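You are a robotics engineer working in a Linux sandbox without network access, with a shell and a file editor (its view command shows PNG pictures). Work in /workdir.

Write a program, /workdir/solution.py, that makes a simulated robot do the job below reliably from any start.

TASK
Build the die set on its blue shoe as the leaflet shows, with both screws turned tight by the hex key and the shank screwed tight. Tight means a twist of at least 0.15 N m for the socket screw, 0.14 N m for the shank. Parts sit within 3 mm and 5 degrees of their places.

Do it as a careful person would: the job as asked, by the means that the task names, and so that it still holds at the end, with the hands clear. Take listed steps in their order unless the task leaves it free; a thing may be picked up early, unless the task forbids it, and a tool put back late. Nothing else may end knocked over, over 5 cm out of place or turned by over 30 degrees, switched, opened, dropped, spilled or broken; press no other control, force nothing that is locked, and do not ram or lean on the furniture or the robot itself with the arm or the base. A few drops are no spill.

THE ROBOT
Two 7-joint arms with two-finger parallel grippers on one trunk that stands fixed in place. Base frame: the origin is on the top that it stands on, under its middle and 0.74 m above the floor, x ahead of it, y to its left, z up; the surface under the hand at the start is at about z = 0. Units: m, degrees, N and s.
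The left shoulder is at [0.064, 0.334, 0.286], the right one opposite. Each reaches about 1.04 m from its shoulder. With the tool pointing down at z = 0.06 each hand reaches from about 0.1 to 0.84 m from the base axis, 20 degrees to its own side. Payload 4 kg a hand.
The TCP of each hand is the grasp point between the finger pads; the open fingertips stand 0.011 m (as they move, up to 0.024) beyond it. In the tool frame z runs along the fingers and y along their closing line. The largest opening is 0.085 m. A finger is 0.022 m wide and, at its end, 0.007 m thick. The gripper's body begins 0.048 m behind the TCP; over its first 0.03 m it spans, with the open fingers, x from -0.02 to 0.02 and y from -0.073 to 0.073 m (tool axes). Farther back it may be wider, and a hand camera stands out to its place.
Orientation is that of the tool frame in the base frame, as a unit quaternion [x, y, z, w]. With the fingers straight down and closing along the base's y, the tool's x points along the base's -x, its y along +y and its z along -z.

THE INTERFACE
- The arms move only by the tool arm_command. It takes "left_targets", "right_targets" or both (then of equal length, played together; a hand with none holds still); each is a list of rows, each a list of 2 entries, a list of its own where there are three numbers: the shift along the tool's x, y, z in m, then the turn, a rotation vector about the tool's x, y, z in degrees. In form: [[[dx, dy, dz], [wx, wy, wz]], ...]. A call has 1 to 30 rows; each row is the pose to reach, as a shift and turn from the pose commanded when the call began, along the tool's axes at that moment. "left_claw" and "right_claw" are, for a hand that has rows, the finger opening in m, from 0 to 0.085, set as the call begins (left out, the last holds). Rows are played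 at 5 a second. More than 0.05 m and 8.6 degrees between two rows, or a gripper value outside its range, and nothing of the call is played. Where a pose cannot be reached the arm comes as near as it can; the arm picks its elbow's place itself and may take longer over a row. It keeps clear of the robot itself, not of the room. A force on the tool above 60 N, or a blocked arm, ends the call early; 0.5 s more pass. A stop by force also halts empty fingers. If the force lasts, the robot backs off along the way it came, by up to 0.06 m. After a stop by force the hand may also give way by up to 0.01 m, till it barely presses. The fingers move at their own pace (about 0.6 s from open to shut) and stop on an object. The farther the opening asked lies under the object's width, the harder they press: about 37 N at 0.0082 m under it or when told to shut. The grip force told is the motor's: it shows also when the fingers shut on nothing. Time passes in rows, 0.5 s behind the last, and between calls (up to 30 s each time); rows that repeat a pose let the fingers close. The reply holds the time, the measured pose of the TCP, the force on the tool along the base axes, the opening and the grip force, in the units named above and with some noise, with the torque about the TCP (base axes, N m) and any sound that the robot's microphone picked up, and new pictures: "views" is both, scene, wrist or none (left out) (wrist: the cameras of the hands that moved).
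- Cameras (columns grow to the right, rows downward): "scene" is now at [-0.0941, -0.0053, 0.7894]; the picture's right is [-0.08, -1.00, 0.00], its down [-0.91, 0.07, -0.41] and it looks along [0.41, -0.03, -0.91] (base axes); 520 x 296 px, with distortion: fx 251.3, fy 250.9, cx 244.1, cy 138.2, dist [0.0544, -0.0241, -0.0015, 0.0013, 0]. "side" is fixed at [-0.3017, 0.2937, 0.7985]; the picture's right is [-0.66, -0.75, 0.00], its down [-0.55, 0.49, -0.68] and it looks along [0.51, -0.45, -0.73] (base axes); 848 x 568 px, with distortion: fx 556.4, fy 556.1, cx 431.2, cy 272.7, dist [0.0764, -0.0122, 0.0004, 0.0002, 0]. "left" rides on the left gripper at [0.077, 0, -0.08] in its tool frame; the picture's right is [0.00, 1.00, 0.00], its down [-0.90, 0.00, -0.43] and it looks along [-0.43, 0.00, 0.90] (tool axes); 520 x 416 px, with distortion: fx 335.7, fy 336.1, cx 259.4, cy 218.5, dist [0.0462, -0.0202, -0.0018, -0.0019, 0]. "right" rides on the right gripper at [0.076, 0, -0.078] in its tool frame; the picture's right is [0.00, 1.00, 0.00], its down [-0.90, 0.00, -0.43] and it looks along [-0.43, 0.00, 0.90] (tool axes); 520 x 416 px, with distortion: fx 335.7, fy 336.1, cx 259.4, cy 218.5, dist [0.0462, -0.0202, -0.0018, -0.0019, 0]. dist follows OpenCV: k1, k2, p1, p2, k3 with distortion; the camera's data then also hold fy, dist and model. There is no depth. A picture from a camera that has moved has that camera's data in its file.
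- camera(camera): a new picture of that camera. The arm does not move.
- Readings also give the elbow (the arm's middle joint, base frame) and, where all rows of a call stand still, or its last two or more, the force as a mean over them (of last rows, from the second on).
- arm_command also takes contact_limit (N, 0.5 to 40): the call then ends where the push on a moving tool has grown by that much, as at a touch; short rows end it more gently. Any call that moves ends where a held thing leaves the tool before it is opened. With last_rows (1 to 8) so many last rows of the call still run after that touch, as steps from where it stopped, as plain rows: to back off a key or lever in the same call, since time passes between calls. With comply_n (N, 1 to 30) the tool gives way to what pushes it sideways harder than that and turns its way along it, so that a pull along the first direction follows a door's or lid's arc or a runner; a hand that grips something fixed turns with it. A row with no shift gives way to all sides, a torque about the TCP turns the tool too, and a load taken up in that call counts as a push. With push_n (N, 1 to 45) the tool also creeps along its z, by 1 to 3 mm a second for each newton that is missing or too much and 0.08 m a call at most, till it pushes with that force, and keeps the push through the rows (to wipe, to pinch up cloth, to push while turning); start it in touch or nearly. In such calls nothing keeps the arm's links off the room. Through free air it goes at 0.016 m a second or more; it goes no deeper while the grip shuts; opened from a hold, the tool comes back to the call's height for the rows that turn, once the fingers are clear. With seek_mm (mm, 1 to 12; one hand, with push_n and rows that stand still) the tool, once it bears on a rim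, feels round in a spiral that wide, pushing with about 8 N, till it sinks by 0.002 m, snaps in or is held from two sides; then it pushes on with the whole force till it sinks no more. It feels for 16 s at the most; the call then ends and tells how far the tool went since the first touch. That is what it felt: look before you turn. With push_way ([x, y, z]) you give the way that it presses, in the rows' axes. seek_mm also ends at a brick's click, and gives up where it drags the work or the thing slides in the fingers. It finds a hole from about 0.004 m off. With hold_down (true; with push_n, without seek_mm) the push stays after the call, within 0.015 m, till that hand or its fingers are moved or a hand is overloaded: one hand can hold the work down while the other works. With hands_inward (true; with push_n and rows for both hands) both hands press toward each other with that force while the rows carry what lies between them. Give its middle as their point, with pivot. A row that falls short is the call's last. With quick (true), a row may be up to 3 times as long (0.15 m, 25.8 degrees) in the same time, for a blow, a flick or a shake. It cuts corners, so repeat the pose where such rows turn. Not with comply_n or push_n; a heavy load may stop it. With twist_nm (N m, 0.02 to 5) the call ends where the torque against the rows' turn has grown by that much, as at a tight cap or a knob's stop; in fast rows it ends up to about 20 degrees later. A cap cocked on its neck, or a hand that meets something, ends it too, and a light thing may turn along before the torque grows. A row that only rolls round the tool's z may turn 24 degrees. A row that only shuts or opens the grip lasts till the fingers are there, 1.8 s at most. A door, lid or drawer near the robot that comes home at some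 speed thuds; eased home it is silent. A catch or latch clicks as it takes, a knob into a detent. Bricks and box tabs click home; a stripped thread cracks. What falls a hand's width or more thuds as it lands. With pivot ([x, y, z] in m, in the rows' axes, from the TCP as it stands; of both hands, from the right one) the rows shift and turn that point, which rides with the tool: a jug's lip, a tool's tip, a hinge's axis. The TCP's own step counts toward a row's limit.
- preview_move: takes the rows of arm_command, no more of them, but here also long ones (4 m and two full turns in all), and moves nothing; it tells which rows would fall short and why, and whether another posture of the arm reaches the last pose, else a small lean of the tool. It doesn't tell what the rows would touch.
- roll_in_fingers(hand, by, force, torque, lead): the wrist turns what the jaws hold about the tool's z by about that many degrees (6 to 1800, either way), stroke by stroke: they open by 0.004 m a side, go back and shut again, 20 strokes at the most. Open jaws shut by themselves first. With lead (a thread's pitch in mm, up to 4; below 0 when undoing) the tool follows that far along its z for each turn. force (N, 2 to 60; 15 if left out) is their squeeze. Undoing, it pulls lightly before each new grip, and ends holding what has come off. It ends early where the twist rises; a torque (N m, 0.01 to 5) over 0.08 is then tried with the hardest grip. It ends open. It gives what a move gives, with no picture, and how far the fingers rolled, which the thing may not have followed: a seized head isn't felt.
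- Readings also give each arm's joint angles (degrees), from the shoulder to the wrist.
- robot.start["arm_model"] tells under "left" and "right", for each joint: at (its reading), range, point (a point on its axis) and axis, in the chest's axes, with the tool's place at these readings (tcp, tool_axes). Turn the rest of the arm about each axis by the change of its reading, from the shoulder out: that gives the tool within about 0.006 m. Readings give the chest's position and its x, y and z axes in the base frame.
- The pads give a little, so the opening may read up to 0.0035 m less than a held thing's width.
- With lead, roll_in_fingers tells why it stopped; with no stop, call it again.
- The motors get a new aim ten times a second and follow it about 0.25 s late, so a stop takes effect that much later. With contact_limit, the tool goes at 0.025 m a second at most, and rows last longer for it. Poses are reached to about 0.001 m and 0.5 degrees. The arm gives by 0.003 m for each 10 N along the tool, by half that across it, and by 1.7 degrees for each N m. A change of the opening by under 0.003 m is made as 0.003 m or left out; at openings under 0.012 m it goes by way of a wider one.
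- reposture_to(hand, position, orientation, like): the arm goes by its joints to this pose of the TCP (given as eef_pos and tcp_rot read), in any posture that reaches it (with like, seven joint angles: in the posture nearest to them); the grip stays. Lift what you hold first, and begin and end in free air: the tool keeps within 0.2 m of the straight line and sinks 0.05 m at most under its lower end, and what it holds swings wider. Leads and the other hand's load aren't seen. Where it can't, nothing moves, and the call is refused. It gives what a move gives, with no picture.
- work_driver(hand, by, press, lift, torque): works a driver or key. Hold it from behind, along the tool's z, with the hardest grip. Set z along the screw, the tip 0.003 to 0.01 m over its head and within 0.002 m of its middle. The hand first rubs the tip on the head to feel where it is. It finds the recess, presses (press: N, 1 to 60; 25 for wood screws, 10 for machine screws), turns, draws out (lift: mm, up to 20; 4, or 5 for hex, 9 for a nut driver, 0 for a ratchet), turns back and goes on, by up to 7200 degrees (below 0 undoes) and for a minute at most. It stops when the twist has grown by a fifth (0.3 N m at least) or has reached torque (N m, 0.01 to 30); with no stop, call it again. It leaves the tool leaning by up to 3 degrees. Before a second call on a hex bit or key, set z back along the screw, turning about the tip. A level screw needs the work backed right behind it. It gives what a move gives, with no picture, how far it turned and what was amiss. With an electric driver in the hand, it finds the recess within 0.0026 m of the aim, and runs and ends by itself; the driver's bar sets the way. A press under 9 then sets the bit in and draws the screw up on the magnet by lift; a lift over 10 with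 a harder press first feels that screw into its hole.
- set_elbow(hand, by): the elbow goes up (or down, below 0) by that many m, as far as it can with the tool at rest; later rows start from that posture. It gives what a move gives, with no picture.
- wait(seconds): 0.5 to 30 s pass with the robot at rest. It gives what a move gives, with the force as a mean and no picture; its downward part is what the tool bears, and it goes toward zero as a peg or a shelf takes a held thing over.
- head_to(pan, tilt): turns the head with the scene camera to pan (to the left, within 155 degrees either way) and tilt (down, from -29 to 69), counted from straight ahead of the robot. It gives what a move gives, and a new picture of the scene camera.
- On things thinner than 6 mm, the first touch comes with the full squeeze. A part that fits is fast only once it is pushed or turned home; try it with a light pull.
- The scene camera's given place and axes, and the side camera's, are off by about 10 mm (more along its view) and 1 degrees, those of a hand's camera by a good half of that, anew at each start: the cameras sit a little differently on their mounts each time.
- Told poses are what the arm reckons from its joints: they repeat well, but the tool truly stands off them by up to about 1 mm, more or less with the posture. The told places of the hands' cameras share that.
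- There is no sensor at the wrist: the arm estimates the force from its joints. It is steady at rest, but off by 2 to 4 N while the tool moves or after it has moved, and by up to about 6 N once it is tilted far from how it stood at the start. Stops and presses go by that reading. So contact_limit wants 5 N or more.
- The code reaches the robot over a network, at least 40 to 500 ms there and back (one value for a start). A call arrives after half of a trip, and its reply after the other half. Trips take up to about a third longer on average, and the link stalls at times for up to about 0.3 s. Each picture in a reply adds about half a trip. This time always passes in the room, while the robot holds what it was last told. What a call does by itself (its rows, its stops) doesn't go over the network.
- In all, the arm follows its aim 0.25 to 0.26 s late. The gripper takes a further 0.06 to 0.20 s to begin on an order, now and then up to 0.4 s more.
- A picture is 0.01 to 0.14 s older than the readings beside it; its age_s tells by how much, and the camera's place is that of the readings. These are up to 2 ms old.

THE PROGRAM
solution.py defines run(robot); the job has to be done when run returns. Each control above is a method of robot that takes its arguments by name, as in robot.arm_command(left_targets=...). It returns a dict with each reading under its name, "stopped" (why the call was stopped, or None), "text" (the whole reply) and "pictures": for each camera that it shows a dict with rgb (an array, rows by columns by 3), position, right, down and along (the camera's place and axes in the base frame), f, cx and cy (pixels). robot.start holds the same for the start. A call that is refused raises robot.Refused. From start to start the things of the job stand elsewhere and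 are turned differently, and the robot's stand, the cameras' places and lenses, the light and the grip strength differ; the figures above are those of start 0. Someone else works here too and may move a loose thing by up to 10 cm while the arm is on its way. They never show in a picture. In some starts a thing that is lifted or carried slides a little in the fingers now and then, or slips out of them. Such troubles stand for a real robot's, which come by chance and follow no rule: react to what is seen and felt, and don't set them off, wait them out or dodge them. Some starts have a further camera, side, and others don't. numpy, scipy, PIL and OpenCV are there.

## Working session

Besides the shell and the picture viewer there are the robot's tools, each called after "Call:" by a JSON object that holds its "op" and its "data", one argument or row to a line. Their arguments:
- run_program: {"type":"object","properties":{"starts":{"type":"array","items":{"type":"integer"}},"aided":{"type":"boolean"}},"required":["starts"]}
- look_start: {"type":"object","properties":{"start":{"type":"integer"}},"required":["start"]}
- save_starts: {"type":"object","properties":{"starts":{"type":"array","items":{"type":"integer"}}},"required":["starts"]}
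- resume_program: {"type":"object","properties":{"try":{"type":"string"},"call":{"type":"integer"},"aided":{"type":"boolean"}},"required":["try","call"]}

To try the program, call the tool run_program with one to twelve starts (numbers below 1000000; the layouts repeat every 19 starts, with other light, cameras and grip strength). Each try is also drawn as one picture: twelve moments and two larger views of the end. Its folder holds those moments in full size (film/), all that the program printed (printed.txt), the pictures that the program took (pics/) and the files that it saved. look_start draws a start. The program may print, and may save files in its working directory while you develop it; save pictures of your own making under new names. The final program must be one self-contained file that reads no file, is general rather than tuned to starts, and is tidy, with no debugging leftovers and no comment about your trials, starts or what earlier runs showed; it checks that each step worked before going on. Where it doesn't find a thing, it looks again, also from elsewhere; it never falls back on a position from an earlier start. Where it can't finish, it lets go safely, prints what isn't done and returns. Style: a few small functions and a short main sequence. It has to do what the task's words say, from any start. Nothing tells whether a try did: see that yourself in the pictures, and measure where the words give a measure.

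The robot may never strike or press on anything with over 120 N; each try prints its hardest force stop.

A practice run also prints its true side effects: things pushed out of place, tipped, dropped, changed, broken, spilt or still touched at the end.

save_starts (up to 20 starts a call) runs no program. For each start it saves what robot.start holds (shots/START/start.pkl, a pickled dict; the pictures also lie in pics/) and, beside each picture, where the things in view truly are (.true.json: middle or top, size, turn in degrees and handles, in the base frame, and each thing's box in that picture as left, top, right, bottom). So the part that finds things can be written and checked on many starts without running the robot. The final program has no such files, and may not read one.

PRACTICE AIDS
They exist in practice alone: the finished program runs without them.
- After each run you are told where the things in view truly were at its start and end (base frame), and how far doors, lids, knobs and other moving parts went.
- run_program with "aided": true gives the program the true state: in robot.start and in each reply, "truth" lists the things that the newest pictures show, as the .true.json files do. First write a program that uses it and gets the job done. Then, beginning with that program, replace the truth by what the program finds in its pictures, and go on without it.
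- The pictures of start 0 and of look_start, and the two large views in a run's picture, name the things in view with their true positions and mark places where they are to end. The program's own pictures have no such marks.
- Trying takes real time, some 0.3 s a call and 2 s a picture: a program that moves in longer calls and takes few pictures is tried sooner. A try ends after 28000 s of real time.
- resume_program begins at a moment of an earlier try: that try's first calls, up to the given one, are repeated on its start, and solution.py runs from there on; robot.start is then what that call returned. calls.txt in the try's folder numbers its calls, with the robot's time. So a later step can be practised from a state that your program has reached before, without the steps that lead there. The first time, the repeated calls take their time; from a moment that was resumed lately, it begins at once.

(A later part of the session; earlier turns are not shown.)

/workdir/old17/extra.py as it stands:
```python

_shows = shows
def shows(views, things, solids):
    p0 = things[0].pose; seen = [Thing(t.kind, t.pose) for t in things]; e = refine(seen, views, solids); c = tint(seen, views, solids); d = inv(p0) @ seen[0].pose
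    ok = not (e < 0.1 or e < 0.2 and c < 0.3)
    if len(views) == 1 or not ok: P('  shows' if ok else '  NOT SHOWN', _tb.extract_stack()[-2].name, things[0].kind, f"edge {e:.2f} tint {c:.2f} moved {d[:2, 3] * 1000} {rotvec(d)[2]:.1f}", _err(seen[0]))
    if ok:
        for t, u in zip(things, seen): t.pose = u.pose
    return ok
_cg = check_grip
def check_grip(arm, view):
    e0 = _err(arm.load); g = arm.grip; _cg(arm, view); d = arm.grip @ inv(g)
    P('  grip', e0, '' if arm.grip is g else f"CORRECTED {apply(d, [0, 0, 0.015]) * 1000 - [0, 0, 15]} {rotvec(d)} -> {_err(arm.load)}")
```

```bash
cd /workdir; cat dev/d_bench.py
```

```text
# ---------------------------------------------------------------- the bench

HEAD_POST = [rod(104, 0, 80), slab(180, 60, 78, 110, 8, at=(-20, 0)),
             link(np.array([0.03, 0, 0.1]), np.array([-0.09, 0, 0.8]), 0.028)]
# From the shoe as it stands at first: the wall, the shelf on it, and the tins and cartons under that.
BACK = [slab(3000, 100, 0, 2000, at=(0, 520)), slab(3000, 200, 725, 1000, at=(0, 380)),
        slab(3000, 150, 0, 210, at=(0, 395))]
ANYTHING = slab(1100, 560, 0, 125, at=(0, -50))
RACKS = {"thin pillar": [slab(150, 36, 0, 23, at=(56, 0)), slab(196, 24, 0, 8, at=(56, 0))],
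         "hex key": [slab(130, 36, 0, 34, at=(-36, 0)), slab(176, 24, 0, 8, at=(-36, 0))]}
STOCK = ["hex key", "spring", "spring", "stripper plate", "top plate", "die block", "thick pillar", "thin pillar",
         "shank", "screw", "screw", "punch", "bush"]


class Bench:
    """What is known of the things on the bench, and the two arms that work at it."""

    def __init__(self, robot):
        self.robot, self.arms = robot, [Arm(robot, "left"), Arm(robot, "right")]
        self.fixed, self.racks = list(HEAD_POST), {}
        self.loose, self.die = [], []
        self.frame = self.leaflet = self.stand = None
        self.working = self.arms[0]

    @property
    def idle(self):
        return self.arms[self.working is self.arms[0]]

    def solids(self, *but):
        things = [thing for thing in self.loose + self.die if thing not in but]
        return self.fixed + sum(self.racks.values(), []) + [solid for thing in things for solid in thing.solids]

    def obstacles(self, arm, *but):
        """What is in an arm's way once it is the working one."""
        other, pose = (self.idle, self.idle.pose) if arm is self.working else (self.working, self.working.home)
        return self.solids(*but) + other.solids(pose, other.posture(pose)[1])

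    def view(self, camera, picture=None):
        picture = picture or self.robot.camera(camera=camera)["pictures"][camera]
        blockers = [solid for arm in self.arms for solid in arm.solids(arm.pose, arm.elbow)]
        for arm in self.arms:
            if arm.name == camera:
                return View(picture, blockers, arm.pose @ arm.camera, arm.mount)
        return View(picture, blockers, camera_pose(picture))

    def try_to_go(self, arm, goal):
        self.use(arm)
        return arm.travel(goal, self.obstacles(arm))

    def go(self, arm, goal):
        if not self.try_to_go(arm, goal):
            raise Trouble(f"the {arm.name} arm has no clear way")

    def use(self, arm):
        """Sends the other arm home."""
        if self.working is not arm:
            self.go(self.working, self.working.home)
            self.working = arm

    def send_idle(self, goals):
        """Brings the idle arm to the first of the goals that it can reach, clear of the working hand as that turns."""
        arm = self.working
        solids = self.solids() + arm.solids(arm.pose, arm.elbow) + placed(arm.pose, [rod(280, -170, 0)])
        if not any(room(self.idle, goal, 0, OPEN, solids) > 0.003 and self.idle.travel(goal, solids) for goal in goals):
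            raise Trouble(f"the {self.idle.name} arm has no clear way")


def find_bearings(bench):
    """Finds the shoe with the head camera: the bench is laid out square to it."""
    area, view = Area(shift(0.05, -0.5), (300, 500)), bench.view("scene", bench.robot.start["pictures"]["scene"])
    for pan in (0, 25, -25, None):
        shoe = find("shoe", [view], [], area)
        if shoe:
            bench.frame = shoe.pose @ turn(z=0 if shoe.pose[0, 1] > 0 else 180)
            bench.fixed += placed(bench.frame, BACK)
            return
        if pan is not None:
            view = bench.view("scene", bench.robot.head_to(pan=pan, tilt=60)["pictures"]["scene"])
    raise Trouble("the shoe was not found")


def spread_arms(bench):
    """Gives each arm a home out to its side, as far as the wall allows, and sends it there."""
    solids = bench.fixed + placed(bench.frame, [ANYTHING, slab(1100, 200, 0, 265, at=(0, 385))])
    for arm in sorted(bench.arms, key=lambda arm: -abs(arm.pose[1, 3])):
        bearing, *_, spin = arm.polar(arm.pose @ turn(z=0.6 * arm.wound))
        arm.move(arm.unpolar(bearing, 0.38, 0.32, spin=spin), OPEN)
        arm.raise_elbow()
        arm.face_front()
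        if not any(arm.travel(arm.unpolar(bearing * arm.side, 0.38, 0.32), solids)
                   for bearing in (70, 45, 20, 0, -10, -20, -30)):
            raise Trouble(f"the {arm.name} arm has no room")
        arm.home = arm.pose


def find_leaflet(bench):
    view = bench.view("scene", bench.robot.head_to(pan=heading(apply(bench.frame, [0, 0.3, 0])), tilt=55)["pictures"]["scene"])
    guesses = [Thing("leaflet", bench.frame @ shift(x, 0.29)) for x in (-0.12, -0.06, 0, 0.06, 0.12)]
    bench.leaflet = max(guesses, key=lambda guess: refine([guess], [view], [], 0.05, 10))


def sweep(bench, arm, offset):
    """Pictures from above of all that lies on an arm's side of the bench."""
    poses, rings = [], [(0.36, 0.26, 0, -20), (0.32, 0.27)]
    for bearing in (40, 5, -30, -60, -85):
        poses += [arm.unpolar((bearing + offset) * arm.side, *ring) for ring in rings]
        rings.reverse()
    if arm.mount is None:
        place = (*bench.frame[:2, 3], 0.17)
        poses += [downward(place, heading(place - arm.shoulder) + spin * arm.side, pitch)
                  for spin, pitch in ((95, -12), (0, 0), (-95, 0))]
    bench.use(arm)
    arm.fingers(OPEN)
    views = [bench.view(arm.name) for pose in poses if bench.try_to_go(arm, pose)]
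    if arm.mount is None:
        arm.mount = calibrate(views)
    return views


def take_stock(bench, views):
    """Brings what is known of the things up to date with the views; tells the kinds that are missing."""
    area = Area(bench.frame @ shift(-0.56, -0.34), (520, 295))
    if not bench.die or not shows(views, bench.die, bench.solids(*bench.die)):
        shoe = find("shoe", views, bench.fixed, area)
        if not shoe:
            return ["shoe"]
        step = shoe.pose @ inv(bench.die[0].pose) if bench.die else None
        bench.die = [shoe] + [Thing(thing.kind, step @ thing.pose) for thing in bench.die[1:]]
    bench.loose = [thing for thing in bench.loose if shows(views, [thing], bench.solids(thing))]
    missing = []
    for kind, count in Counter(STOCK).items():
        for _ in range(count - sum(thing.kind == kind for thing in bench.loose + bench.die)):
            thing = find(kind, views, bench.solids(), area)
            if not thing:
                missing.append(kind)
                continue
            bench.loose.append(thing)
            if kind in RACKS and kind not in bench.racks and thing.upright:
                bench.racks[kind] = placed(shift(*thing.pose[:2, 3]) @ turn(*rotvec(bench.frame)), RACKS[kind])
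    return missing


def survey(bench):
    """Looks the bench over, and again from elsewhere while something is missing."""
    views, fixed = [], bench.fixed
    for offset in (0, -15):
        bench.fixed = fixed + ([] if bench.die else placed(bench.frame, [ANYTHING])
                               + placed(shift(z=0.02), bench.leaflet.solids))
        for arm in sorted(bench.arms, key=lambda arm: arm is not bench.working):
            views += sweep(bench, arm, offset)
        if not bench.die:
            refine([bench.leaflet], views, [], 0.03, 4)
            fixed = fixed + [solid._replace(half=solid.half + [0.04, 0, 0]) for solid in bench.leaflet.solids]
        bench.fixed = fixed
        if not take_stock(bench, views):
            return


# ---------------------------------------------------------------- taking and setting down

# Where a thing is held: how far up its axis, how wide it is there, and how far the fingers reach below that (mm).
HOLDS = {"die block": (8, 48, 6), "bush": (12, 20, 4.5), "stripper plate": (6, 48, 4.5), "screw": (42, 13, 5.5),
         "thin pillar": (85, 16, 10), "thick pillar": (85, 20, 10), "spring": (38, 30, 10), "top plate": (6, 40, 4.5),
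         "punch": (51, 16, 8), "shank": (43, 20, 14), "hex key": (108, 16, 20)}
ON_SHAFT, LEANING = (64, 6.3), (-20, -30, -40, 40, 50, 60)
PLAY, LIFT, HOVER, STAND_DEPTH = 0.009, 0.045, 0.012, 0.029
Grasp = namedtuple("Grasp", "pick grip hold width bother")
Plan = namedtuple("Plan", "arm grasp opening goal")


def closings(thing, anyhow):
    """How the fingers can close on a thing: the height on its axis and the width there (mm), and the tool's yaw."""
    height, width = ON_SHAFT if thing.kind == "hex key" and thing.lying else HOLDS[thing.kind][:2]
    if not thing.lying and not thing.shape.symmetry:
        return [(height, width, yaw) for yaw in range(0, 360, 15)]
    ways, length = [(height, width, 0)] + [(height, 60, 90)] * (width == 48), thing.height / MM
    if anyhow and thing.lying:
        ways += [(length / 2, length, 90)] * int(length < 70)
        for height in (0.55 * length, 0.2 * length):
            body = min(thing.shape.solids, key=lambda solid: distance(UP * height * MM, [solid]))
            ways.append((height, 2 * body.half[1] / MM, 0))
    along = heading(thing.pose[:, 2 if thing.lying else 0])
    return [(height, width, along + yaw + flip) for height, width, yaw in ways for flip in (0, 180)]


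def grasps(thing, pitches, anyhow):
    """Tool poses with the lowest corner of the pads just under a hold. A rod that is only to be got out of a tight
    place may also be taken askew, so that the closing fingers turn it, or with the hand leaning to one side."""
    twists = list(product((0, 20, -20), (0, 10, -10))) if anyhow and thing.lying else [(0, 0)]
    for (height, width, yaw), pitch, (skew, roll) in product(closings(thing, anyhow), pitches, twists):
        point, corner = apply(thing.pose, UP * height * MM), [-0.011 * np.sign(pitch), 0, fingertip(width * MM)]
        under = min(HOLDS[thing.kind][2] * MM, point[2] - 0.0005 - 0.00025 * abs(roll))
        hand = (shift(*point) @ turn(z=yaw) @ shift(corner[0] * np.cos(np.radians(2 * pitch)), 0, -under)
                @ turn(x=180 + roll) @ turn(y=pitch) @ shift(*np.negative(corner)))
        pose = thing.pose if thing.pose[2, 2] > -0.9 else shift(*thing.pose[:3, 3]) @ turn(z=yaw + 90) @ turn(x=180)
        if not (roll and width > 25):
            yield Grasp(shift(*point) @ turn(z=skew) @ shift(*-point) @ hand, inv(hand) @ pose, height * MM, width * MM,
                        abs(skew) + abs(roll) + 5 * (width != HOLDS[thing.kind][1]))


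def span(thing, grasp):
    """How wide the fingers have to be to come down round a thing."""
    points = np.concatenate([skin(solid, 0.004) for solid in thing.solids])
    own = apply(inv(grasp.pick), points - np.outer([0, 0.005, 0.01, 0.02], UP)[:, None])
    between = (abs(own[..., 0]) < 0.013) & (own[..., 2] < fingertip(grasp.width) + 0.002)
    return 2 * abs(own[..., 1][between]).max(initial=grasp.width / 2)


def awkwardness(arm, pose):
    """Leaning is awkward, most of all with the camera low; so are a wound wrist and a long or short reach."""
    lean, state = np.degrees(np.arcsin(pose[2, 0])), arm.polar(pose)
    return lean ** 2 / (40 if lean > 0 else 20) + abs(state[5]) / 10 + 60 * abs(state[1] - 0.42)


def room(arm, pose, rise, opening, solids):
    """How much room the hand has at a pose and straight above it; none if the arm cannot be there."""
    poses = line(shift(z=rise + 0.01) @ pose, pose, 0.015)
    if min(arm.slack(pose), arm.slack(poses[0])) < 2:
        return 0.0
    return arm.clearance(poses, outline(opening), solids)


def plans(bench, thing, goals, rise, pitches, anyhow=False):
    """The ways to take a thing and bring it, from rise above, down to one of the goals; the easiest first."""
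    def cost(arm, grasp):
        lean = np.degrees(np.arcsin((goals[0] @ inv(grasp.grip))[2, 0]))
        return (awkwardness(arm, grasp.pick) + lean ** 2 / (40 if lean > 0 else 10) + grasp.bother
                + 10 * (arm is not bench.working))

    picks = [(arm, grasp) for grasp in grasps(thing, pitches, anyhow) for arm in bench.arms
             if (goals[0] @ inv(grasp.grip))[2, 2] < -0.2 and arm.slack(grasp.pick) > 2]
    picks.sort(key=lambda pick: cost(*pick))
    solids, measured = {arm: bench.obstacles(arm, thing) for arm in bench.arms}, {}
    for (least, most), (index, (arm, grasp)) in product([(0.007, 9), (0.003, 0.007), (0.0005, 0.003)], enumerate(picks)):
        if index not in measured:
            opening = span(thing, grasp) + PLAY - 0.003 * anyhow
            measured[index] = opening, room(arm, grasp.pick, LIFT, opening, solids[arm])
        opening, free = measured[index]
        if not least < free <= most:
            continue
        for goal in sorted(goals, key=lambda goal: awkwardness(arm, goal @ inv(grasp.grip))):
            place = goal @ inv(grasp.grip)
            if room(arm, place, rise, grasp.width + PLAY, solids[arm]) > 0.001:
                load = outline(grasp.width, placed(grasp.grip, thing.shape.solids))
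                carry = arm.route(shift(z=LIFT) @ grasp.pick, shift(z=rise) @ place, load, solids[arm])
                if carry:
                    yield Plan(arm, grasp, opening, goal), carry + [place]
                    break


def choose(bench, *task):
    """The easiest plan that the robot can follow, or None."""
    for plan, carry in islice(plans(bench, *task), 25):
        arm, pick = plan.arm, plan.grasp.pick
        bench.use(arm)
        way = arm.route(arm.pose, shift(z=LIFT) @ pick, outline(plan.opening), bench.obstacles(arm))
        if way and arm.can_follow(way + [pick], carry):
            return plan
    return None


def close_on(arm, pick, width, kind):
    """Comes down from over a thing and grips it."""
    opening = arm.opening
    arm.move(shift(z=LIFT * 0.8) @ pick)
    if arm.feel(pick, 9) and arm.pose[2, 3] > pick[2, 3] + 0.0025:
        raise Trouble(f"the fingers met something on their way to the {kind}")
    arm.fingers(0)
    if not max(width - 0.004, 0.003) < arm.opening < opening - 0.004:
        raise Trouble(f"the fingers missed the {kind}")


def take(bench, thing, plan):
    arm, grasp, before = plan.arm, plan.grasp, thing.pose
    arm.fingers(plan.opening)
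    bench.go(arm, shift(z=LIFT) @ grasp.pick)
    bench.loose.remove(thing)
    if not shows([bench.view(arm.name)], [thing], bench.solids()):
        raise Trouble(f"the {thing.kind} is not where it was")
    if thing.kind == "hex key" and thing.upright:
        bench.stand = shift(*(thing.pose if bench.stand is None else bench.stand)[:3, 3]) @ turn(*rotvec(thing.pose))
    pick = thing.pose @ inv(before) @ grasp.pick
    close_on(arm, pick, grasp.width, thing.kind)
    miss = inv(arm.pose) @ pick
    arm.load, arm.hold = thing, grasp.hold
    arm.grip = shift(*miss[:3, 3] * [1, 0, 1]) @ turn(y=rotvec(miss)[1]) @ grasp.grip
    arm.move(shift(z=LIFT) @ arm.pose, step=0.015)


def let_go(arm, rise=LIFT):
    arm.load = None
    arm.fingers(arm.opening + PLAY)
    arm.move(shift(z=rise) @ arm.pose, step=0.02)


def by_handle(arm):
    """Whether the hand holds the key by its handle, which hides the shaft from that hand's camera."""
    return arm.load.kind == "hex key" and arm.hold > 0.1


def check_grip(arm, views):
    """Corrects the grip if the views show that the load has slid or swung in the fingers."""
    pads = shift(*apply(arm.load.pose, UP * arm.hold)) @ turn(z=heading(arm.pose[:, 1]) - 90)
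    held, slid = copies([arm.load] * 2)
    freedom, doubt = ((1, 0, 1, 1, 1, 0), 0.02) if by_handle(arm) else ((0, 0, 1, 0, 1, 0), 0.06)
    if fit([slid], views, [], pads, freedom, 0.01, 12) > fit([held], views, [], pads, freedom, 0.001, 1) + doubt:
        arm.load.pose = slid.pose
    elif by_handle(arm):
        arm.load.pose = held.pose
    arm.grip = inv(arm.pose) @ arm.load.pose


def hover(bench, arm, goal, height):
    """Brings the load to that height over a goal, and tells the view from there."""
    bench.go(arm, shift(z=height) @ goal @ inv(arm.grip))
    view = bench.view(arm.name)
    if not by_handle(arm):
        check_grip(arm, [view])
    return view


def line_up(bench, arm, seat, height):
    """Brings the load over a seat (a pose in the shoe's frame) and tells where that truly is, by a look at the shoe
    from there or, if the load hides it, from beside."""
    for aside in (0, 0.06, -0.06):
        goal = shift(*arm.pose[:3, 1] * aside) @ bench.die[0].pose @ seat
        view = hover(bench, arm, goal, height + HOVER)
        if shows([view], bench.die, bench.solids(*bench.die) + arm.load.solids):
            goal = bench.die[0].pose @ seat
            if aside:
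                bench.go(arm, shift(z=height + HOVER) @ goal @ inv(arm.grip))
            return goal
    raise Trouble("the shoe is not where it was")


def post_idle_arm(bench):
    """Brings the idle arm from its home to where its camera sees the die from the side."""
    idle, middle = bench.idle, apply(bench.die[0].pose, UP * 0.1)
    if idle.is_at(idle.home, 0.01):
        posts = [downward(middle, yaw, pitch) @ shift(z=-back)
                 for yaw, pitch, back in product(range(0, 360, 15), (65, -35), (0.2, 0.25, 0.3))]
        bench.send_idle(sorted(posts, key=lambda post: 300 * norm(post[:3, 3] - middle) - idle.slack(post)))


def line_up_key(bench, arm, seat):
    """Lines the key up with a seat on the die. On the way the idle arm looks at it from the side, before and after
    a quarter turn, to measure how it sits in the fingers; and so again as long as it is found to have slid."""
    for _ in range(6):
        bench.go(arm, shift(z=HOVER) @ bench.die[0].pose @ seat @ turn(z=-90) @ inv(arm.grip))
        post_idle_arm(bench)
        first, turned, tip = bench.view(bench.idle.name), arm.pose, arm.grip[:3, 3]
        goal = line_up(bench, arm, seat, 0)
        second, die = bench.view(bench.idle.name), copies(bench.die)
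        refine(die, [second], bench.solids(*bench.die) + arm.load.solids)
        agree = bench.die[0].pose @ inv(die[0].pose)
        first.carry(arm.pose @ inv(turned) @ agree)
        second.carry(agree)
        check_grip(arm, [first, second])
        if norm(arm.grip[:3, 3] - tip) < 0.0017:
            break
    return goal


def sink(arm, goal, depth, free, firm=False, seek=False):
    """Lowers the load into a guide of that depth till it is free above the goal; backs out if it does not get there."""
    def left():
        return arm.load.pose[2, 3] - goal[2, 3]

    def tool(height):
        return shift(z=height) @ goal @ inv(arm.grip)

    arm.move(tool(depth + 0.005), step=0.005)
    arm.feel(tool(free or -0.003), 8, 0.004)
    if seek and left() > depth - 0.0015:
        arm.push(12, seek_mm=3)
    if free + 0.0015 < left() < depth - 0.0015:
        arm.feel(shift(z=free - left() - 0.003) @ arm.pose, 30 if firm else 12, 0.003)
    if left() < free + 0.0015:
        return True
    arm.move(shift(z=depth + HOVER - left()) @ arm.pose, step=0.01)
    return False


def scatter(count):
    """A shift that spirals outward with the count, to try beside a place that was missed."""
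    return turn(z=137.5 * count) @ shift(0.0006 * np.sqrt(max(count, 0))) @ turn(z=-137.5 * count)


def lower(bench, arm, goal):
    """Lowers the load from just over a goal till it bears, and lets go."""
    thing = arm.load
    arm.feel(shift(z=-0.002) @ goal @ inv(arm.grip), 7, 0.003)
    thing.pose = shift(*thing.pose[:2, 3], goal[2, 3]) @ turn(*rotvec(goal))
    bench.loose.append(thing)
    let_go(arm)


def stow_key(bench, arm):
    for attempt in range(9):
        if by_handle(arm):
            over = shift(*apply(bench.die[0].pose, UP * 0.065))
            line_up_key(bench, arm, inv(bench.die[0].pose) @ over @ turn(z=45 - arm.polar(over @ inv(arm.grip))[5]))
            bench.send_idle([bench.idle.home])
        goal = bench.stand @ scatter(attempt - 1)
        hover(bench, arm, goal, STAND_DEPTH + HOVER)
        if sink(arm, goal, STAND_DEPTH, 0.012):
            return lower(bench, arm, goal)
    raise Trouble("the hex key does not go into its stand")


def set_down(bench, arm, goal):
    hover(bench, arm, goal, LIFT)
    lower(bench, arm, goal)


def open_places(bench, thing, tilt):
    """Poses for a thing with that tilt at a few open places on the bench, the roomiest and nearest first."""
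    grid = apply(bench.frame, list(product(np.arange(-0.36, 0.37, 0.02), np.arange(-0.18, 0.15, 0.02), [0.01])))
    free = np.minimum(distance(grid, bench.solids(thing) + [arm.base for arm in bench.arms]), 0.11)
    reach = np.min([norm((grid - arm.shoulder)[:, :2], axis=1) for arm in bench.arms], axis=0)
    worth = np.where((free > 0.05) & (reach > 0.28), free - 0.08 * norm(grid - thing.middle, axis=1), -1)
    spots = [thing.middle]
    for index in np.argsort(-worth):
        if worth[index] > -1 and len(spots) < 7 and norm(grid[index] - spots, axis=1).min() > 0.06:
            spots.append(grid[index])
    return [[resting(thing.kind, spot, yaw, tilt).pose for yaw in range(0, 360, 30)] for spot in spots[1:]]


def take_for(bench, thing, goals, rise, pitches):
    """Takes a thing so that it can be brought down to one of the goals, if need be by way of an open place."""
    plan = choose(bench, thing, goals, rise, pitches)
    start, tilt = thing.pose, np.degrees(np.arccos(np.clip(thing.pose[2, 2], -1, 1)))
    for poses in [] if plan or thing.kind == "hex key" and thing.upright else open_places(bench, thing, tilt):
        stops = []
        for thing.pose in poses:
            stops += [thing.pose for _ in islice(plans(bench, thing, goals, rise, pitches), 2, 3)]
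        thing.pose = start
        detour = stops and choose(bench, thing, stops, LIFT, range(-40, 61, 10), True)
        if detour:
            take(bench, thing, detour)
            set_down(bench, detour.arm, detour.goal)
            plan = choose(bench, thing, goals, rise, pitches)
            break
    if not plan:
        raise Trouble(f"the {thing.kind} cannot be reached")
    take(bench, thing, plan)
    return plan


def pick_out(bench, kind):
    """The loose thing of that kind that has the most room round it."""
    things = [thing for thing in bench.loose if thing.kind == kind]
    if not things:
        raise Trouble(f"the {kind} was not found")
    return max(things, key=lambda thing: distance(thing.middle, bench.solids(thing)))


def pick_up_key(bench):
    """Puts the key back in its stand if it lies on the bench."""
    key = pick_out(bench, "hex key")
    if key.lying:
        plan = take_for(bench, key, [bench.stand, bench.stand @ turn(z=180)], LIFT, LEANING)
        bench.stand = plan.goal
        stow_key(bench, plan.arm)


def fetch(bench, kind, goals, rise):
    """Takes a thing of that kind for one of the goals, and tells the plan. What stands on its head is laid down first.
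    Of what lies on its side, thin pins go in from a leaning hand; the rest is stood up first."""
    thing = pick_out(bench, kind)
    if not thing.upright and not thing.lying:
        plan = take_for(bench, thing, sum(open_places(bench, thing, 86), []), LIFT, LEANING)
        set_down(bench, plan.arm, plan.goal)
    if thing.lying and kind in ("screw", "punch"):
        return take_for(bench, thing, goals, rise, LEANING)
    if thing.lying:
        plan = take_for(bench, thing, sum(open_places(bench, thing, 0), []), LIFT, LEANING)
        set_down(bench, plan.arm, plan.goal)
    return take_for(bench, thing, goals, rise, (0,) if kind in ("hex key", "shank") else (0, 15, -15, 30, -30, 40))
```

```bash
cd /workdir; cat dev/e_build.py; cat dev/wrap.py; cat dev/extra.py
```

```text
# ---------------------------------------------------------------- building the die

STROKE, PRESS, SCREW_TWIST, SHANK_TWIST = 248, 7, 0.33, 0.3
SEATED_SCREW = 0.01


def sits(bench, arm, thing):
    """Whether a part is seen in its place, from where the hand is or else from above."""
    yaw = heading(thing.middle - arm.shoulder)
    for pose in [arm.pose] + [downward(thing.middle + UP * 0.12, yaw + spin) for spin in (0, 90, -90)]:
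        seen = Thing(thing.kind, thing.pose)
        if (bench.try_to_go(arm, pose) and shows([bench.view(arm.name)], [seen], bench.solids(thing))
                and norm(seen.middle - thing.middle) < 0.003):
            return True
    return False


def fit_part(bench, kind, place, entry, free=0.0):
    """Puts a part's foot at a place on the shoe. It meets its guide at the height entry, and is let go
    from free above its place (mm)."""
    depth, free = (entry - place[2]) * MM, free * MM
    above = shift(z=free) @ bench.die[0].pose @ shift(*np.array(place) * MM)
    goals = [above @ turn(z=yaw) for yaw in range(0, 360, KINDS[kind].symmetry or 20)]
    plan = fetch(bench, kind, goals, depth - free + HOVER)
    arm, seat = plan.arm, inv(bench.die[0].pose) @ shift(z=-free) @ plan.goal
    firm = (plan.goal @ inv(arm.grip))[2, 2] < -0.8
    if not any(sink(arm, line_up(bench, arm, seat, depth), depth, free, firm, attempt) for attempt in range(4)):
        raise Trouble(f"the {kind} does not go in")
    let_go(arm, max(depth, LIFT))
    bench.die.append(Thing(kind, bench.die[0].pose @ seat))
    if kind != "bush" and not sits(bench, arm, bench.die[-1]):
        bench.die.pop()
        raise Trouble(f"the {kind} is not in its place")


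def reach_over(bench, place, opening):
    """Brings a hand, pointing down, to just over a place on the die; tells the arm and its pose at that place."""
    for arm in sorted(bench.arms, key=lambda arm: arm is not bench.working):
        bench.use(arm)
        arm.fingers(opening)
        poses = [downward(apply(bench.die[0].pose, place), yaw) for yaw in range(0, 360, 30)]
        for pose in sorted(poses, key=lambda pose: awkwardness(arm, pose)):
            before = bench.die[0].pose
            if (room(arm, shift(z=0.004) @ pose, LIFT, opening, bench.obstacles(arm)) > 0.002
                    and bench.try_to_go(arm, shift(z=LIFT) @ pose)):
                if not shows([bench.view(arm.name)], bench.die, bench.solids(*bench.die)):
                    raise Trouble("the shoe is not where it was")
                return arm, bench.die[0].pose @ inv(before) @ pose
    raise Trouble("the die cannot be reached")


def press_bush(bench):
    """Presses the bush flush with the die block, with the shut fingertips."""
    arm, flush = reach_over(bench, UP * (0.036 + fingertip(0)), 0)
    arm.move(shift(z=0.02) @ flush)
    arm.feel(shift(z=-0.002) @ flush, 10, 0.003)
    arm.push(45)
    arm.push(5, 4)
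    if arm.pose[2, 3] > flush[2, 3] + 0.0015:
        raise Trouble("the bush does not go home")
    arm.move(shift(z=LIFT) @ arm.pose)


def aim_key(bench, head):
    """Brings the key over a screw's head (a pose in the shoe's frame), wound back for a stroke, and tells where the
    head is. A key that has tilted in the fingers is taken anew from its stand."""
    for _ in range(6):
        pose = bench.die[0].pose @ head
        if not bench.working.load:
            pick_up_key(bench)
            fetch(bench, "hex key", [pose @ turn(z=yaw) for yaw in range(0, 360, 20)], HOVER + 0.005)
        arm = bench.working
        goal = line_up_key(bench, arm, head @ turn(z=STROKE / 2 - arm.polar(pose @ inv(arm.grip))[5]))
        if -arm.grip[2, 2] > np.cos(np.radians(6)):
            return goal
        stow_key(bench, arm)
    raise Trouble("the hex key does not stay straight in the fingers")


def drive(bench, screw):
    """Turns a screw with the key, stroke by stroke under a light press, till it has twice stopped by its twist.
    A stroke is a little over four sixths of a turn, so that the key drops into the socket again early in the next."""
    head, stops = inv(bench.die[0].pose) @ shift(*screw.pose[:3, 3] + UP * screw.height), 0
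    for stroke in range(26):
        goal, arm = aim_key(bench, head @ scatter(stroke - 14)), bench.working
        arm.move(shift(z=0.004) @ goal @ inv(arm.grip), step=0.005)
        arm.push(PRESS, 8)
        tip = shift(z=arm.load.pose[2, 3] - goal[2, 3]) @ goal
        rows = arm.rows([tip @ turn(z=-angle) @ inv(arm.grip) for angle in np.linspace(0, STROKE, 31)[1:]])
        stopped = arm.command(rows, push_n=PRESS, twist_nm=SCREW_TWIST)
        stops += "torque" in stopped and arm.load.pose[2, 3] < SEATED_SCREW + screw.height - 0.002
        arm.move(shift(z=goal[2, 3] + HOVER - arm.load.pose[2, 3]) @ arm.pose, step=0.01)
        if stops == 2:
            screw.pose = shift(z=SEATED_SCREW - screw.pose[2, 3]) @ screw.pose
            return
    raise Trouble("a screw does not come tight")


def tighten_screws(bench):
    for screw in [thing for thing in bench.die if thing.kind == "screw"]:
        if screw.pose[2, 3] > SEATED_SCREW + 0.001:
            drive(bench, screw)
    if bench.working.load:
        stow_key(bench, bench.working)
    pick_up_key(bench)


def screw_on_shank(bench):
    arm, pick = reach_over(bench, UP * (0.117 + fingertip(0.02)), 0.02 + PLAY)
    close_on(arm, pick, 0.02, "shank")
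    arm.push(4, 4)
    replies = (arm.read(arm.robot.roll_in_fingers(hand=arm.name, by=1440, force=20, torque=SHANK_TWIST, lead=2))
               for _ in range(4))
    if not any("rose to the torque" in reply["text"] for reply in replies):
        raise Trouble("the shank does not come tight")
    arm.move(shift(z=LIFT) @ arm.pose, step=0.02)
    bench.die[-1].pose = shift(z=0.083 - bench.die[-1].pose[2, 3]) @ bench.die[-1].pose
    if not sits(bench, arm, bench.die[-1]):
        raise Trouble("the shank is not in its place")


STEPS = {
    "die block": (fit_part, "die block", (0, 0, 20), 42),
    "bush": (fit_part, "bush", (0, 0, 20), 36, 10.5),
    "pressing the bush": (press_bush,),
    "stripper plate": (fit_part, "stripper plate", (0, 0, 36), 42),
    "first screw": (fit_part, "screw", (*TAPPED[0], 17), 48, 11),
    "second screw": (fit_part, "screw", (*TAPPED[1], 17), 48, 11),
    "tightening the screws": (tighten_screws,),
    "thin pillar": (fit_part, "thin pillar", (-56, 0, 3), 20),
    "thick pillar": (fit_part, "thick pillar", (56, 0, 3), 20),
    "first spring": (fit_part, "spring", (-56, 0, 20), 103),
    "second spring": (fit_part, "spring", (56, 0, 20), 103),
    "top plate": (fit_part, "top plate", (0, 0, 70), 103),
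    "punch": (fit_part, "punch", (0, 0, 44), 90.5, 6),
    "shank": (fit_part, "shank", (0, 0, 88), 96.5),
    "screwing the shank tight": (screw_on_shank,),
}


def free_hand(bench):
    """Backs the working hand out upward, and sets down what it still holds."""
    arm = bench.working
    if arm.load:
        arm.fingers(0)
    if not arm.load or arm.opening < 0.003:
        return let_go(arm, max(0.15 - arm.pose[2, 3], 0.01))
    arm.move(shift(z=max(0.115 - arm.load.pose[2, 3], 0.005)) @ arm.pose, step=0.015)
    if arm.load.kind == "hex key":
        return stow_key(bench, arm)
    for goals in sum((open_places(bench, arm.load, tilt) for tilt in arm.load.shape.rests), []):
        for goal in sorted(goals, key=lambda goal: awkwardness(arm, goal @ inv(arm.grip))):
            pose = goal @ inv(arm.grip)
            if (room(arm, pose, LIFT, arm.opening + PLAY, bench.obstacles(arm)) > 0.002
                    and bench.try_to_go(arm, shift(z=LIFT) @ pose)):
                return set_down(bench, arm, goal)
    raise Trouble(f"there is no place for the {arm.load.kind}")


def carry_out(bench, name):
    """Does a step; after a mishap frees the hand, looks the bench over and tries again."""
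    action, *details = STEPS[name]
    for attempt in range(5):
        try:
            if attempt:
                free_hand(bench)
                survey(bench)
            return action(bench, *details)
        except (Trouble, bench.robot.Refused) as trouble:
            reason = trouble
    raise Trouble(reason)


def withdraw(bench):
    try:
        free_hand(bench)
        bench.go(bench.working, bench.working.home)
    except (Trouble, bench.robot.Refused) as trouble:
        print(f"The hand could not be withdrawn: {trouble}.")


def run(robot):
    bench, left = Bench(robot), list(STEPS)
    try:
        find_bearings(bench)
        spread_arms(bench)
        find_leaflet(bench)
        survey(bench)
        while left:
            carry_out(bench, left[0])
            left.pop(0)
    except (Trouble, robot.Refused) as trouble:
        print(f"Stopped because {trouble}. Not done: {', '.join(left)}.")
    withdraw(bench)
# ================================================================ development wrapper (not part of the final file)
import pickle as _pk, time as _time, traceback as _tb, re as _re
np.set_printoptions(precision=1, suppress=True, linewidth=200)
_NAMES = {'die shoe': 'shoe', 'die bush': 'bush', 'die spring': 'spring', 'socket screw': 'screw'}
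_S = dict(n=0, t=0.0, truth=[], bench=None, recs=[], quiet=False)
def P(*a): print(f"[{_S['n']} {_S['t']:.0f}s]", *a, file=open('log.txt', 'a'))
def _special(text):
    return ' | '.join(l for l in text.split('\n') if l.strip() and not _re.match(r'^(time_s|left_|right_|left joints|right joints|chest |head pan|truth|\s|New picture|Picture)', l))[:420]
class _Robot:
    def __init__(s, robot): s.r = robot; s.start = robot.start; s.Refused = robot.Refused
    def __getattr__(s, name):
        f = getattr(s.r, name)
        def call(**k):
            try: r = f(**k)
            except Exception as e:
                _S['n'] += 1; P('REFUSED', name, str(e)[:300]); raise
            _S['n'] += 1; _S['t'] = r.get('time_s', _S['t'])
            if r.get('pictures') and 'truth' in r: _S['truth'] = r['truth']
            opts = {a: b for a, b in k.items() if 'targets' not in a and a != 'push_way'}
            hand = k.get('hand') or ('left' if 'left_targets' in k else 'right')
            if name == 'preview_move':
                if 'fall short' in r['text']: P('preview:', r['text'][:200].replace('\n', ' '))
            elif name not in ('camera', 'set_elbow', 'head_to') and (r.get('stopped') or set(opts) - {hand + '_claw'} or opts.get(hand + '_claw') == 0 or 'sound' in r['text'].lower()):
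                b = _S['bench']; a = b.arms[hand == 'right']; ld = ''
                if a.load:
                    p = shift(*r[hand + '_eef_pos']); p[:3, :3] = Rotation.from_quat(r[hand + '_tcp_rot']).as_matrix()
                    q = inv(b.die[0].pose) @ p @ a.grip; ld = f"load {q[:3, 3] * 1000} tilt {np.degrees(np.arccos(min(q[2, 2], 1))):.1f}"
                P(' ', name[:8], hand[0], ' '.join(f'{x[:7]}={y}' for x, y in opts.items() if x != 'hand'), f"z={r[hand + '_eef_pos'][2] * 1000:.1f} F={np.array(r[hand + '_force'])}{f" T={r[hand + '_torque'][2]:.2f}" if 'twist_nm' in k else ''} w={r[hand + '_grip_width'] * 1000:.1f}", ld, _special(r['text']))
            return r
        return call
def _err(thing):
    c = [t for t in _S['truth'] if _NAMES.get(t['name'], t['name']) == thing.kind]
    if not c: return ''
    t = min(c, key=lambda t: norm(thing.middle - t['centre']))
    return f"err {(thing.middle - t['centre']) * 1000} tilt {t['tilt']}" + (f" yaw {(heading(thing.pose[:, 0]) - t['yaw'] + 90) % 180 - 90:.1f}" if thing.shape.symmetry else '')
def _state(b): return dict(die=[(t.kind, t.pose) for t in b.die], loose=[(t.kind, t.pose) for t in b.loose], fixed=[tuple(s) for s in b.fixed], racks={k: [tuple(s) for s in v] for k, v in b.racks.items()}, frame=b.frame, stand=b.stand, working=b.arms.index(b.working),
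                           arms=[dict(home=a.home, mount=a.mount, grip=a.grip, hold=a.hold, pose=a.pose, elbow=a.elbow, opening=a.opening, load=(a.load.kind, a.load.pose) if a.load else None) for a in b.arms], n=_S['n'], truth=_S['truth'])
def _restore(b, st):
    b.die = [Thing(*t) for t in st['die']]; b.loose = [Thing(k, p @ turn(z=90 * (abs(p[2, 0]) > 0.5))) for k, p in st['loose']]; b.fixed = [Solid(*s) for s in st['fixed']]
    b.racks = {k: [Solid(*s) for s in v] for k, v in st['racks'].items()}; b.frame = st['frame']; b.stand = st.get('stand') if 'hold' in st['arms'][0] else None; b.working = b.arms[st['working']]
    for a, d in zip(b.arms, st['arms']):
        a.home, a.mount, a.grip, a.pose, a.elbow, a.opening = d['home'], d['mount'], d['grip'], d['pose'], d['elbow'], d['opening']
        a.hold = d.get('hold')
        a.load = None if d['load'] is None else b.loose.pop(d['load']) if isinstance(d['load'], int) else Thing(*d['load'])
def _patch(name, after=None, before=None):
    f = globals()[name]
    def g(*a, **k):
        if before: before(*a, **k)
        t0 = _time.process_time(); r = f(*a, **k); _S['cpu'] = _time.process_time() - t0
        if after: after(r, *a, **k)
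        return r
    globals()[name] = g
_init = Bench.__init__
def _binit(s, robot): _init(s, robot); _S['bench'] = s
Bench.__init__ = _binit
_view = Bench.view
def _bview(s, camera, picture=None):
    v = _view(s, camera, picture)
    _pk.dump((_S['n'], camera, _tb.extract_stack()[-2].name, _state(s)), open('views.pkl', 'ab')); return v
Bench.view = _bview
def _tinit(s, text): Exception.__init__(s, text); P('TROUBLE', text)
Trouble.__init__ = _tinit
def _before_step(b, name):
    _pk.dump(_state(b), open(f"state_{name.replace(' ', '_')}.pkl", 'wb')); P('==', name)
    if name == STOP_AT: raise SystemExit
_patch('carry_out', before=_before_step)
_patch('take_stock', lambda r, b, v: P('stock: missing', r, len(v), 'views', f"{_S['cpu']:.0f}s", '; '.join(f"{t.kind} {t.middle[:2] * 1000}" + ('' if t.upright else ' L') for t in b.die[:1] + b.loose)))
_patch('choose', lambda p, b, t, *a: P(' choose', t.kind, f"{_S['cpu']:.1f}s", p and f"{p.arm.name} w {p.grasp.width * 1000:.0f} bother {p.grasp.bother} pitch {np.degrees(np.arcsin(p.grasp.pick[2, 0])):.0f} spin {p.arm.polar(p.grasp.pick)[5]:.0f} -> pitch {np.degrees(np.arcsin((p.goal @ inv(p.grasp.grip))[2, 0])):.0f} spin {p.arm.polar(p.goal @ inv(p.grasp.grip))[5]:.0f}"))
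exec(EXTRA)
_run = run
def run(robot):
    try:
        if RESUME:
            st = _pk.load(open(f"/workdir/runs/{RESUME[0]}/state_{RESUME[1].replace(' ', '_')}.pkl", 'rb')); _S['n'] = st['n']
            first = _pk.load(open(f"/workdir/runs/{RESUME[0]}/start.pkl", 'rb')); _pk.dump(first, open('start.pkl', 'wb'))
            r = _Robot(robot); r.start = first; b = Bench(r); _restore(b, st)
            names = list(STEPS)
            for name in names[names.index(RESUME[1]):]: carry_out(b, name)
            withdraw(b)
        else:
            _pk.dump(dict(robot.start), open('start.pkl', 'wb'))
            _run(_Robot(robot))
        P('END')
    except SystemExit:
        P('EXIT')
    except Exception:
        P(_tb.format_exc()); print('CRASH', _tb.format_exc()[-300:])
_refine = refine
def refine(*a):
    _S['edges'] = _S.get('edges', [0])[-1:] + [_refine(*a)]; return _S['edges'][-1]
_shows = shows
def shows(views, things, solids):
    p0 = things[0].pose; ok = _shows(views, things, solids); d = inv(p0) @ things[0].pose
    if len(views) == 1 or not ok: P('  shows' if ok else '  NOT SHOWN', _tb.extract_stack()[-2].name, things[0].kind, f"edge {np.array(_S['edges']) * 100} moved {d[:2, 3] * 1000} {rotvec(d)[2]:.1f}", _err(things[0]))
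    return ok
_fit = fit
def fit(*a):
    _S['fits'] = _S.get('fits', [0])[-1:] + [_fit(*a)]; return _S['fits'][-1]
_cg = check_grip
def check_grip(arm, views):
    e0 = _err(arm.load); g = arm.grip; _cg(arm, views); d = arm.grip @ inv(g)
    P('  grip', e0, f"fits {np.array(_S['fits']) * 100}", '' if np.allclose(g, arm.grip) else f"CORRECTED foot {(arm.grip - g)[:3, 3] * 1000} {rotvec(d)} -> {_err(arm.load)}", f"tip {arm.grip[:3, 3] * 1000} lean {np.degrees(np.arccos(min(-arm.grip[2, 2], 1))):.1f}" if arm.load.kind == 'hex key' else '')
_patch('spread_arms', lambda r, b: P('spread', [np.round(a.joints) for a in b.arms]))
_si = Bench.send_idle
def _send(s, goals): _si(s, goals); P('  idle at', s.idle.name, s.idle.polar(s.idle.pose) * [1, 1000, 1000, 1, 1, 1], f'slack {s.idle.slack(s.idle.pose):.0f}')
Bench.send_idle = _send
```

```bash
cd /workdir; cat t47.py; echo ------; cat t42.py; echo -----; cat dev/lab.py; echo ----; cat ed.py; echo ----; cat t48.py; ls runs
```

```text
"""finder on all recorded first surveys"""
import sys; sys.path.insert(0,'dev')
from lab import *
_find=find
def find2(kind,views,solids,area):
    t=_find(kind,views,solids,area); return t
for run in sys.argv[1:]:
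    t0=time.time()
    if run.startswith('009'):
        n=int(run.split('start')[1]); views,T,truth,start,m=survey_data(n); V=views['left']+views['right']
        b=Bench(R0(start)); sh=[t for t in T if t.kind=='shoe'][0]; b.frame=sh.pose@turn(z=0 if sh.pose[0,1]>0 else 180)
        lf=[t for t in truth if t['name']=='leaflet'][0]; L=Thing('leaflet',shift(*lf['centre'][:2])@turn(z=lf['yaw'])@shift(0,-0.03)); refine([L],V,[],0.03,4)
        b.fixed+=placed(b.frame,BACK)+[s._replace(half=s.half+[0.04,0,0]) for s in L.solids]
    else:
        A=run_views(run); k=[i for i,v in enumerate(A) if v.caller=='take'][0]; V=[v for v in A[:k] if v.cam!='scene'][:24]
        b=A[k].bench; b.die=[]; b.loose=[]; b.racks={}; truth=[t for v in V for t in v.truth]+A[0].truth; T=true_things(truth)
    t0=time.time(); miss=take_stock(b,V); out=[]
    for t in b.die+b.loose:
        c=[u for u in T if u.kind==t.kind]
        if not c: continue
        u=min(c,key=lambda u:norm(u.middle[:2]-t.middle[:2])); e=norm(u.middle[:2]-t.middle[:2]); a=np.degrees(np.arccos(np.clip(u.pose[:,2]@t.pose[:,2],-1,1)))
        if e>0.004 or a>25: out.append(f'{t.kind} {e*1000:.0f}mm {a:.0f}deg')
    print(run,f'{time.time()-t0:.0f}s missing',miss,out,flush=True)
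------
import sys; sys.path.insert(0,'dev')
from lab import *
ims=[]
for run,a,b,kind,place in (('017_start31',10,88,'stripper plate',(0.303,0.267,0.012)),('017_start34',151,213,'bush',(0.482,0.171,0.01))):
    A=run_views(run); V=[v for v in A if a<=v.n<=b and v.caller=='<listcomp>' or a<=v.n<=b and v.caller=='sweep']
    B=[v for v in A if v.n>b][0].bench
    solids=B.solids(*[t for t in B.loose if t.kind==kind])
    area=Area(B.frame @ shift(-0.56, -0.34), (520, 295))
    masks=[v.uncovered(solids) for v in V]
    print(run,len(V),[(t['centre'],t['tilt'],t['yaw']) for v in V for t in v.truth if kind in t['name']][:1])
    for tilt in KINDS[kind].rests:
        for sc,t in candidates(kind,tilt,V,masks,area):
            e=refine([t],V,solids); print(' ',tilt,round(sc,2),round(e,2),t.middle,heading(t.pose[:,2]))
    p=np.array([t['centre'] for v in V for t in v.truth if kind in t['name']][0])
    for v in sorted(V,key=lambda v:norm(v.place-p)):
        q=v.pixels(p)
        if 0<q[0]<520 and 0<q[1]<416 and len(ims)<(5 if kind!='bush' else 10):
            c=cv2.getRectSubPix(v.rgb[...,::-1].copy(),(110,110),tuple(map(float,q))); m=cv2.getRectSubPix(np.float32(v.colours[KINDS[kind].colour]),(110,110),tuple(map(float,q)))
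            ims.append(cv2.resize(np.vstack([c,np.uint8(np.dstack([m]*3)*255)]),None,fx=1.7,fy=1.7))
cv2.imwrite('v/a.png',np.hstack(ims))
-----
"""offline harness: loads the dev parts into one namespace and the survey data"""
import sys, pickle, os, glob, time, json
sys.path[:0]=['/workdir','/workdir/dev']
for part in sorted(glob.glob('/workdir/dev/[a-e]_*.py')): exec(compile(open(part).read(), part, 'exec'))
np.set_printoptions(precision=3, suppress=True, linewidth=200)
NAMES={'die shoe':'shoe','die bush':'bush','die spring':'spring','socket screw':'screw'}
def true_things(truth):
    out=[]
    for t in truth:
        k=NAMES.get(t['name'],t['name'])
        if k not in KINDS or any(o.kind==k and norm(o.middle[:2]-t['centre'][:2])<0.005 for o in out): continue
        lev={'thin pillar':0.006,'thick pillar':0.006,'hex key':0.005}.get(k,0)
        out.append(resting(k,t['centre'],t['yaw']+(270 if t['tilt'] else 0),t['tilt'],lev))
    if not any(o.kind=='shoe' for o in out):
        t=[t for t in truth if t['name']=='thin pillar'][0]
        out.append(Thing('shoe',shift(*t['centre'][:2])@turn(z=t['yaw'])@shift(-0.159,0.03)))
    return out
class R0:
    def __init__(s,start): s.start=start
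def survey_data(n, run='009'):
    log,truth,start=pickle.load(open(f'/workdir/runs/{run}_start{n}/log.pkl','rb'))
    arms=[Arm(R0(start),h) for h in('left','right')]
    for a in arms: a.opening=0.085
    views={'left':[],'right':[],'scene':[]}
    for name,tag,pic,pose,state in log:
        v=View(pic,[s for a,(p,e) in zip(arms,state) for s in a.solids(p,e)],camera_pose(pic)); v.tag=tag; v.tool=pose; v.name=name; views[name].append(v)
    f=f'/workdir/runs/{run}_start{n}/mount.pkl'
    if not os.path.exists(f): pickle.dump({h:calibrate(views[h]) for h in('left','right')},open(f,'wb'))
    mounts=pickle.load(open(f,'rb'))
    for h in mounts:
        for v in views[h]: v.correct(mounts[h])
    return views,true_things(truth),truth,start,mounts
def draw(view, things, zoom=None, scale=3, solids=(), half=60):
    im=view.rgb[...,::-1].copy(); o=np.zeros(2)
    if zoom is not None:
        c=view.pixels(zoom); o=np.round(c-half); im=cv2.getRectSubPix(im,(2*half+1,2*half+1),tuple(map(float,o+half)))
    im=cv2.resize(im,None,fx=scale,fy=scale,interpolation=cv2.INTER_CUBIC)
    for t in things:
        p=contours(t,view.place)[:,0]; p=p[view.sees(p,list(solids)+[s for u in things for s in u.solids])]
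        for q in (view.pixels(p)-o+0.5)*scale-0.5:
            x,y=int(round(q[0])),int(round(q[1]))
            if 0<=y<im.shape[0] and 0<=x<im.shape[1]: cv2.circle(im,(x,y),1 if scale>=3 else 0,(0,255,0),-1)
    return im
from mont import mont
def run_views(run):
    """the pictures of a run with the program's state at each"""
    recs=[]; f=open(f'/workdir/runs/{run}/views.pkl','rb')
    while True:
        try: recs.append(pickle.load(f))
        except EOFError: break
    start=pickle.load(open(f'/workdir/runs/{run}/start.pkl','rb'))
    files={c:[p for p in sorted(glob.glob(f'/workdir/runs/{run}/pics/*_{c}.png'),key=lambda p:int(os.path.basename(p).split('_')[0])) if not os.path.basename(p).startswith('000')] for c in('left','right','scene')}
    out=[]
    for n,cam,caller,st in recs:
        if n==0: pic=start['pictures'][cam]; name='000'
        else:
            p=files[cam].pop(0); pic=json.load(open(p[:-4]+'.json')); pic['rgb']=np.ascontiguousarray(cv2.imread(p)[...,::-1]); name=os.path.basename(p)[:-4]
        b=Bench(R0(start)); restore(b,st); v=b.view(cam,pic); v.name,v.cam,v.caller,v.n,v.bench,v.truth=name,cam,caller,n,b,st['truth']; out.append(v)
    for cam in('left','right'):
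        W=[v for v in out if v.cam==cam]
        if not W: continue
        m=W[-1].bench.arms[cam=='right'].mount
        if run<'017' and W[0].caller!='take':
            f=f'/workdir/runs/{run}/mount_{cam}.pkl'
            if not os.path.exists(f): pickle.dump(calibrate(W[:12]),open(f,'wb'))
            m=pickle.load(open(f,'rb'))
        for v in W: v.correct(m)
    return out
exec(open('/workdir/dev/wrap.py').read().split('def _restore')[1].split('def _patch')[0].join(['def restore','']))
def held_view(o):
    """a recorded picture of a load, in the tool's frame"""
    v=View.__new__(View); v.lens,v.rgb,v.frame,v.told=o['lens'],o['rgb'],np.float32(o['frame']),o['camera']
    v.blockers=HAND_BODY+finger_solids(o['opening']); v.correct(o['mount']); return v
----
def sub(f,a,b):
    f='dev/'+{'a':'a_world','b':'b_arm','c':'c_eyes','d':'d_bench','e':'e_build'}.get(f,f)+'.py'
    s=open(f).read(); assert s.count(a)==1,(f,s.count(a),a); open(f,'w').write(s.replace(a,b))
def between(f,a,z,b):
    f='dev/'+{'a':'a_world','b':'b_arm','c':'c_eyes','d':'d_bench','e':'e_build'}.get(f,f)+'.py'
    s=open(f).read(); assert s.count(a)==1,(f,s.count(a),a); i=s.index(a); j=s.index(z,i+1) if z else len(s); open(f,'w').write(s[:i]+b+s[j:])
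----
import sys; sys.path.insert(0,'dev')
from lab import *
ims=[]
A=run_views('017_start34'); V=[v for v in A if 151<=v.n<=213 and v.caller in('<listcomp>','sweep')]; B=[v for v in A if v.n>213][0].bench
S=B.solids(*[t for t in B.loose if t.kind=='bush'])
print([ (np.round(s.frame[:3,3],3),s.half) for s in B.fixed[-1:]],[t for t in A[0].truth if t['name']=='leaflet'])
t=resting('bush',(0.574,-0.188),-86,90)
for v in best_views(t,V,S)[:2]:
    im=draw(v,[t],scale=1); m=v.uncovered(S); im[m==0]=im[m==0]//2+np.uint8([100,0,0]); ims.append(cv2.resize(im,(390,312)))
t=resting('bush',(0.483,0.174),210,90); print(refine([t],V,S))
for v in best_views(t,V,S)[:3]: ims.append(cv2.resize(draw(v,[t],t.middle,8,half=22),(390,312)))
A=run_views('017_start42'); k=[i for i,v in enumerate(A) if v.caller=='take'][0]; V=[v for v in A[:k] if v.cam!='scene'][:24]; b=A[k].bench
print([(t.kind,t.middle) for t in b.loose if t.kind=='punch'],[t['centre'] for v in V for t in v.truth if t['name']=='punch'][:1])
S=b.solids(*[t for t in b.loose if t.kind in('punch','bush')]); area=Area(b.frame @ shift(-0.56, -0.34), (520, 295)); masks=[v.uncovered(S) for v in V]
R=[(sc*refine([t],V,S,0.004,12),sc,t) for tilt in KINDS['punch'].rests for sc,t in candidates('punch',tilt,V,masks,area)]
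R.sort(key=lambda r:-r[0])
for r in R[:6]: print(round(r[0],3),round(r[1],2),r[2].middle,r[2].pose[2,2])
for r in R[:5]:
    v=best_views(r[2],V,S)[0]; ims.append(cv2.resize(draw(v,[r[2]],r[2].middle,3,half=60),(390,312)))
cv2.imwrite('v/a.png',np.vstack([np.hstack(ims[i:i+5]) for i in (0,5)]))
002_start6
003_start6
004_start6
005_start6
006_start1
006_start11
006_start14
006_start4
007_start0
007_start1
007_start11
007_start13
007_start14
007_start2
007_start4
007_start8
008_start0
008_start1
008_start20
008_start8
009_start19
009_start20
009_start21
009_start22
009_start23
009_start24
009_start25
009_start26
009_start27
009_start28
009_start29
009_start30
010_start2
010_start3
010_start6
010_start7
011_start25
012_start25
013_start6
014_start11
014_start13
014_start2
014_start3
015_start2
016_start2
017_start31
017_start32
017_start33
017_start34
017_start35
017_start36
017_start37
017_start38
017_start39
017_start40
017_start42
017_start43
019_start37
020_start33
```

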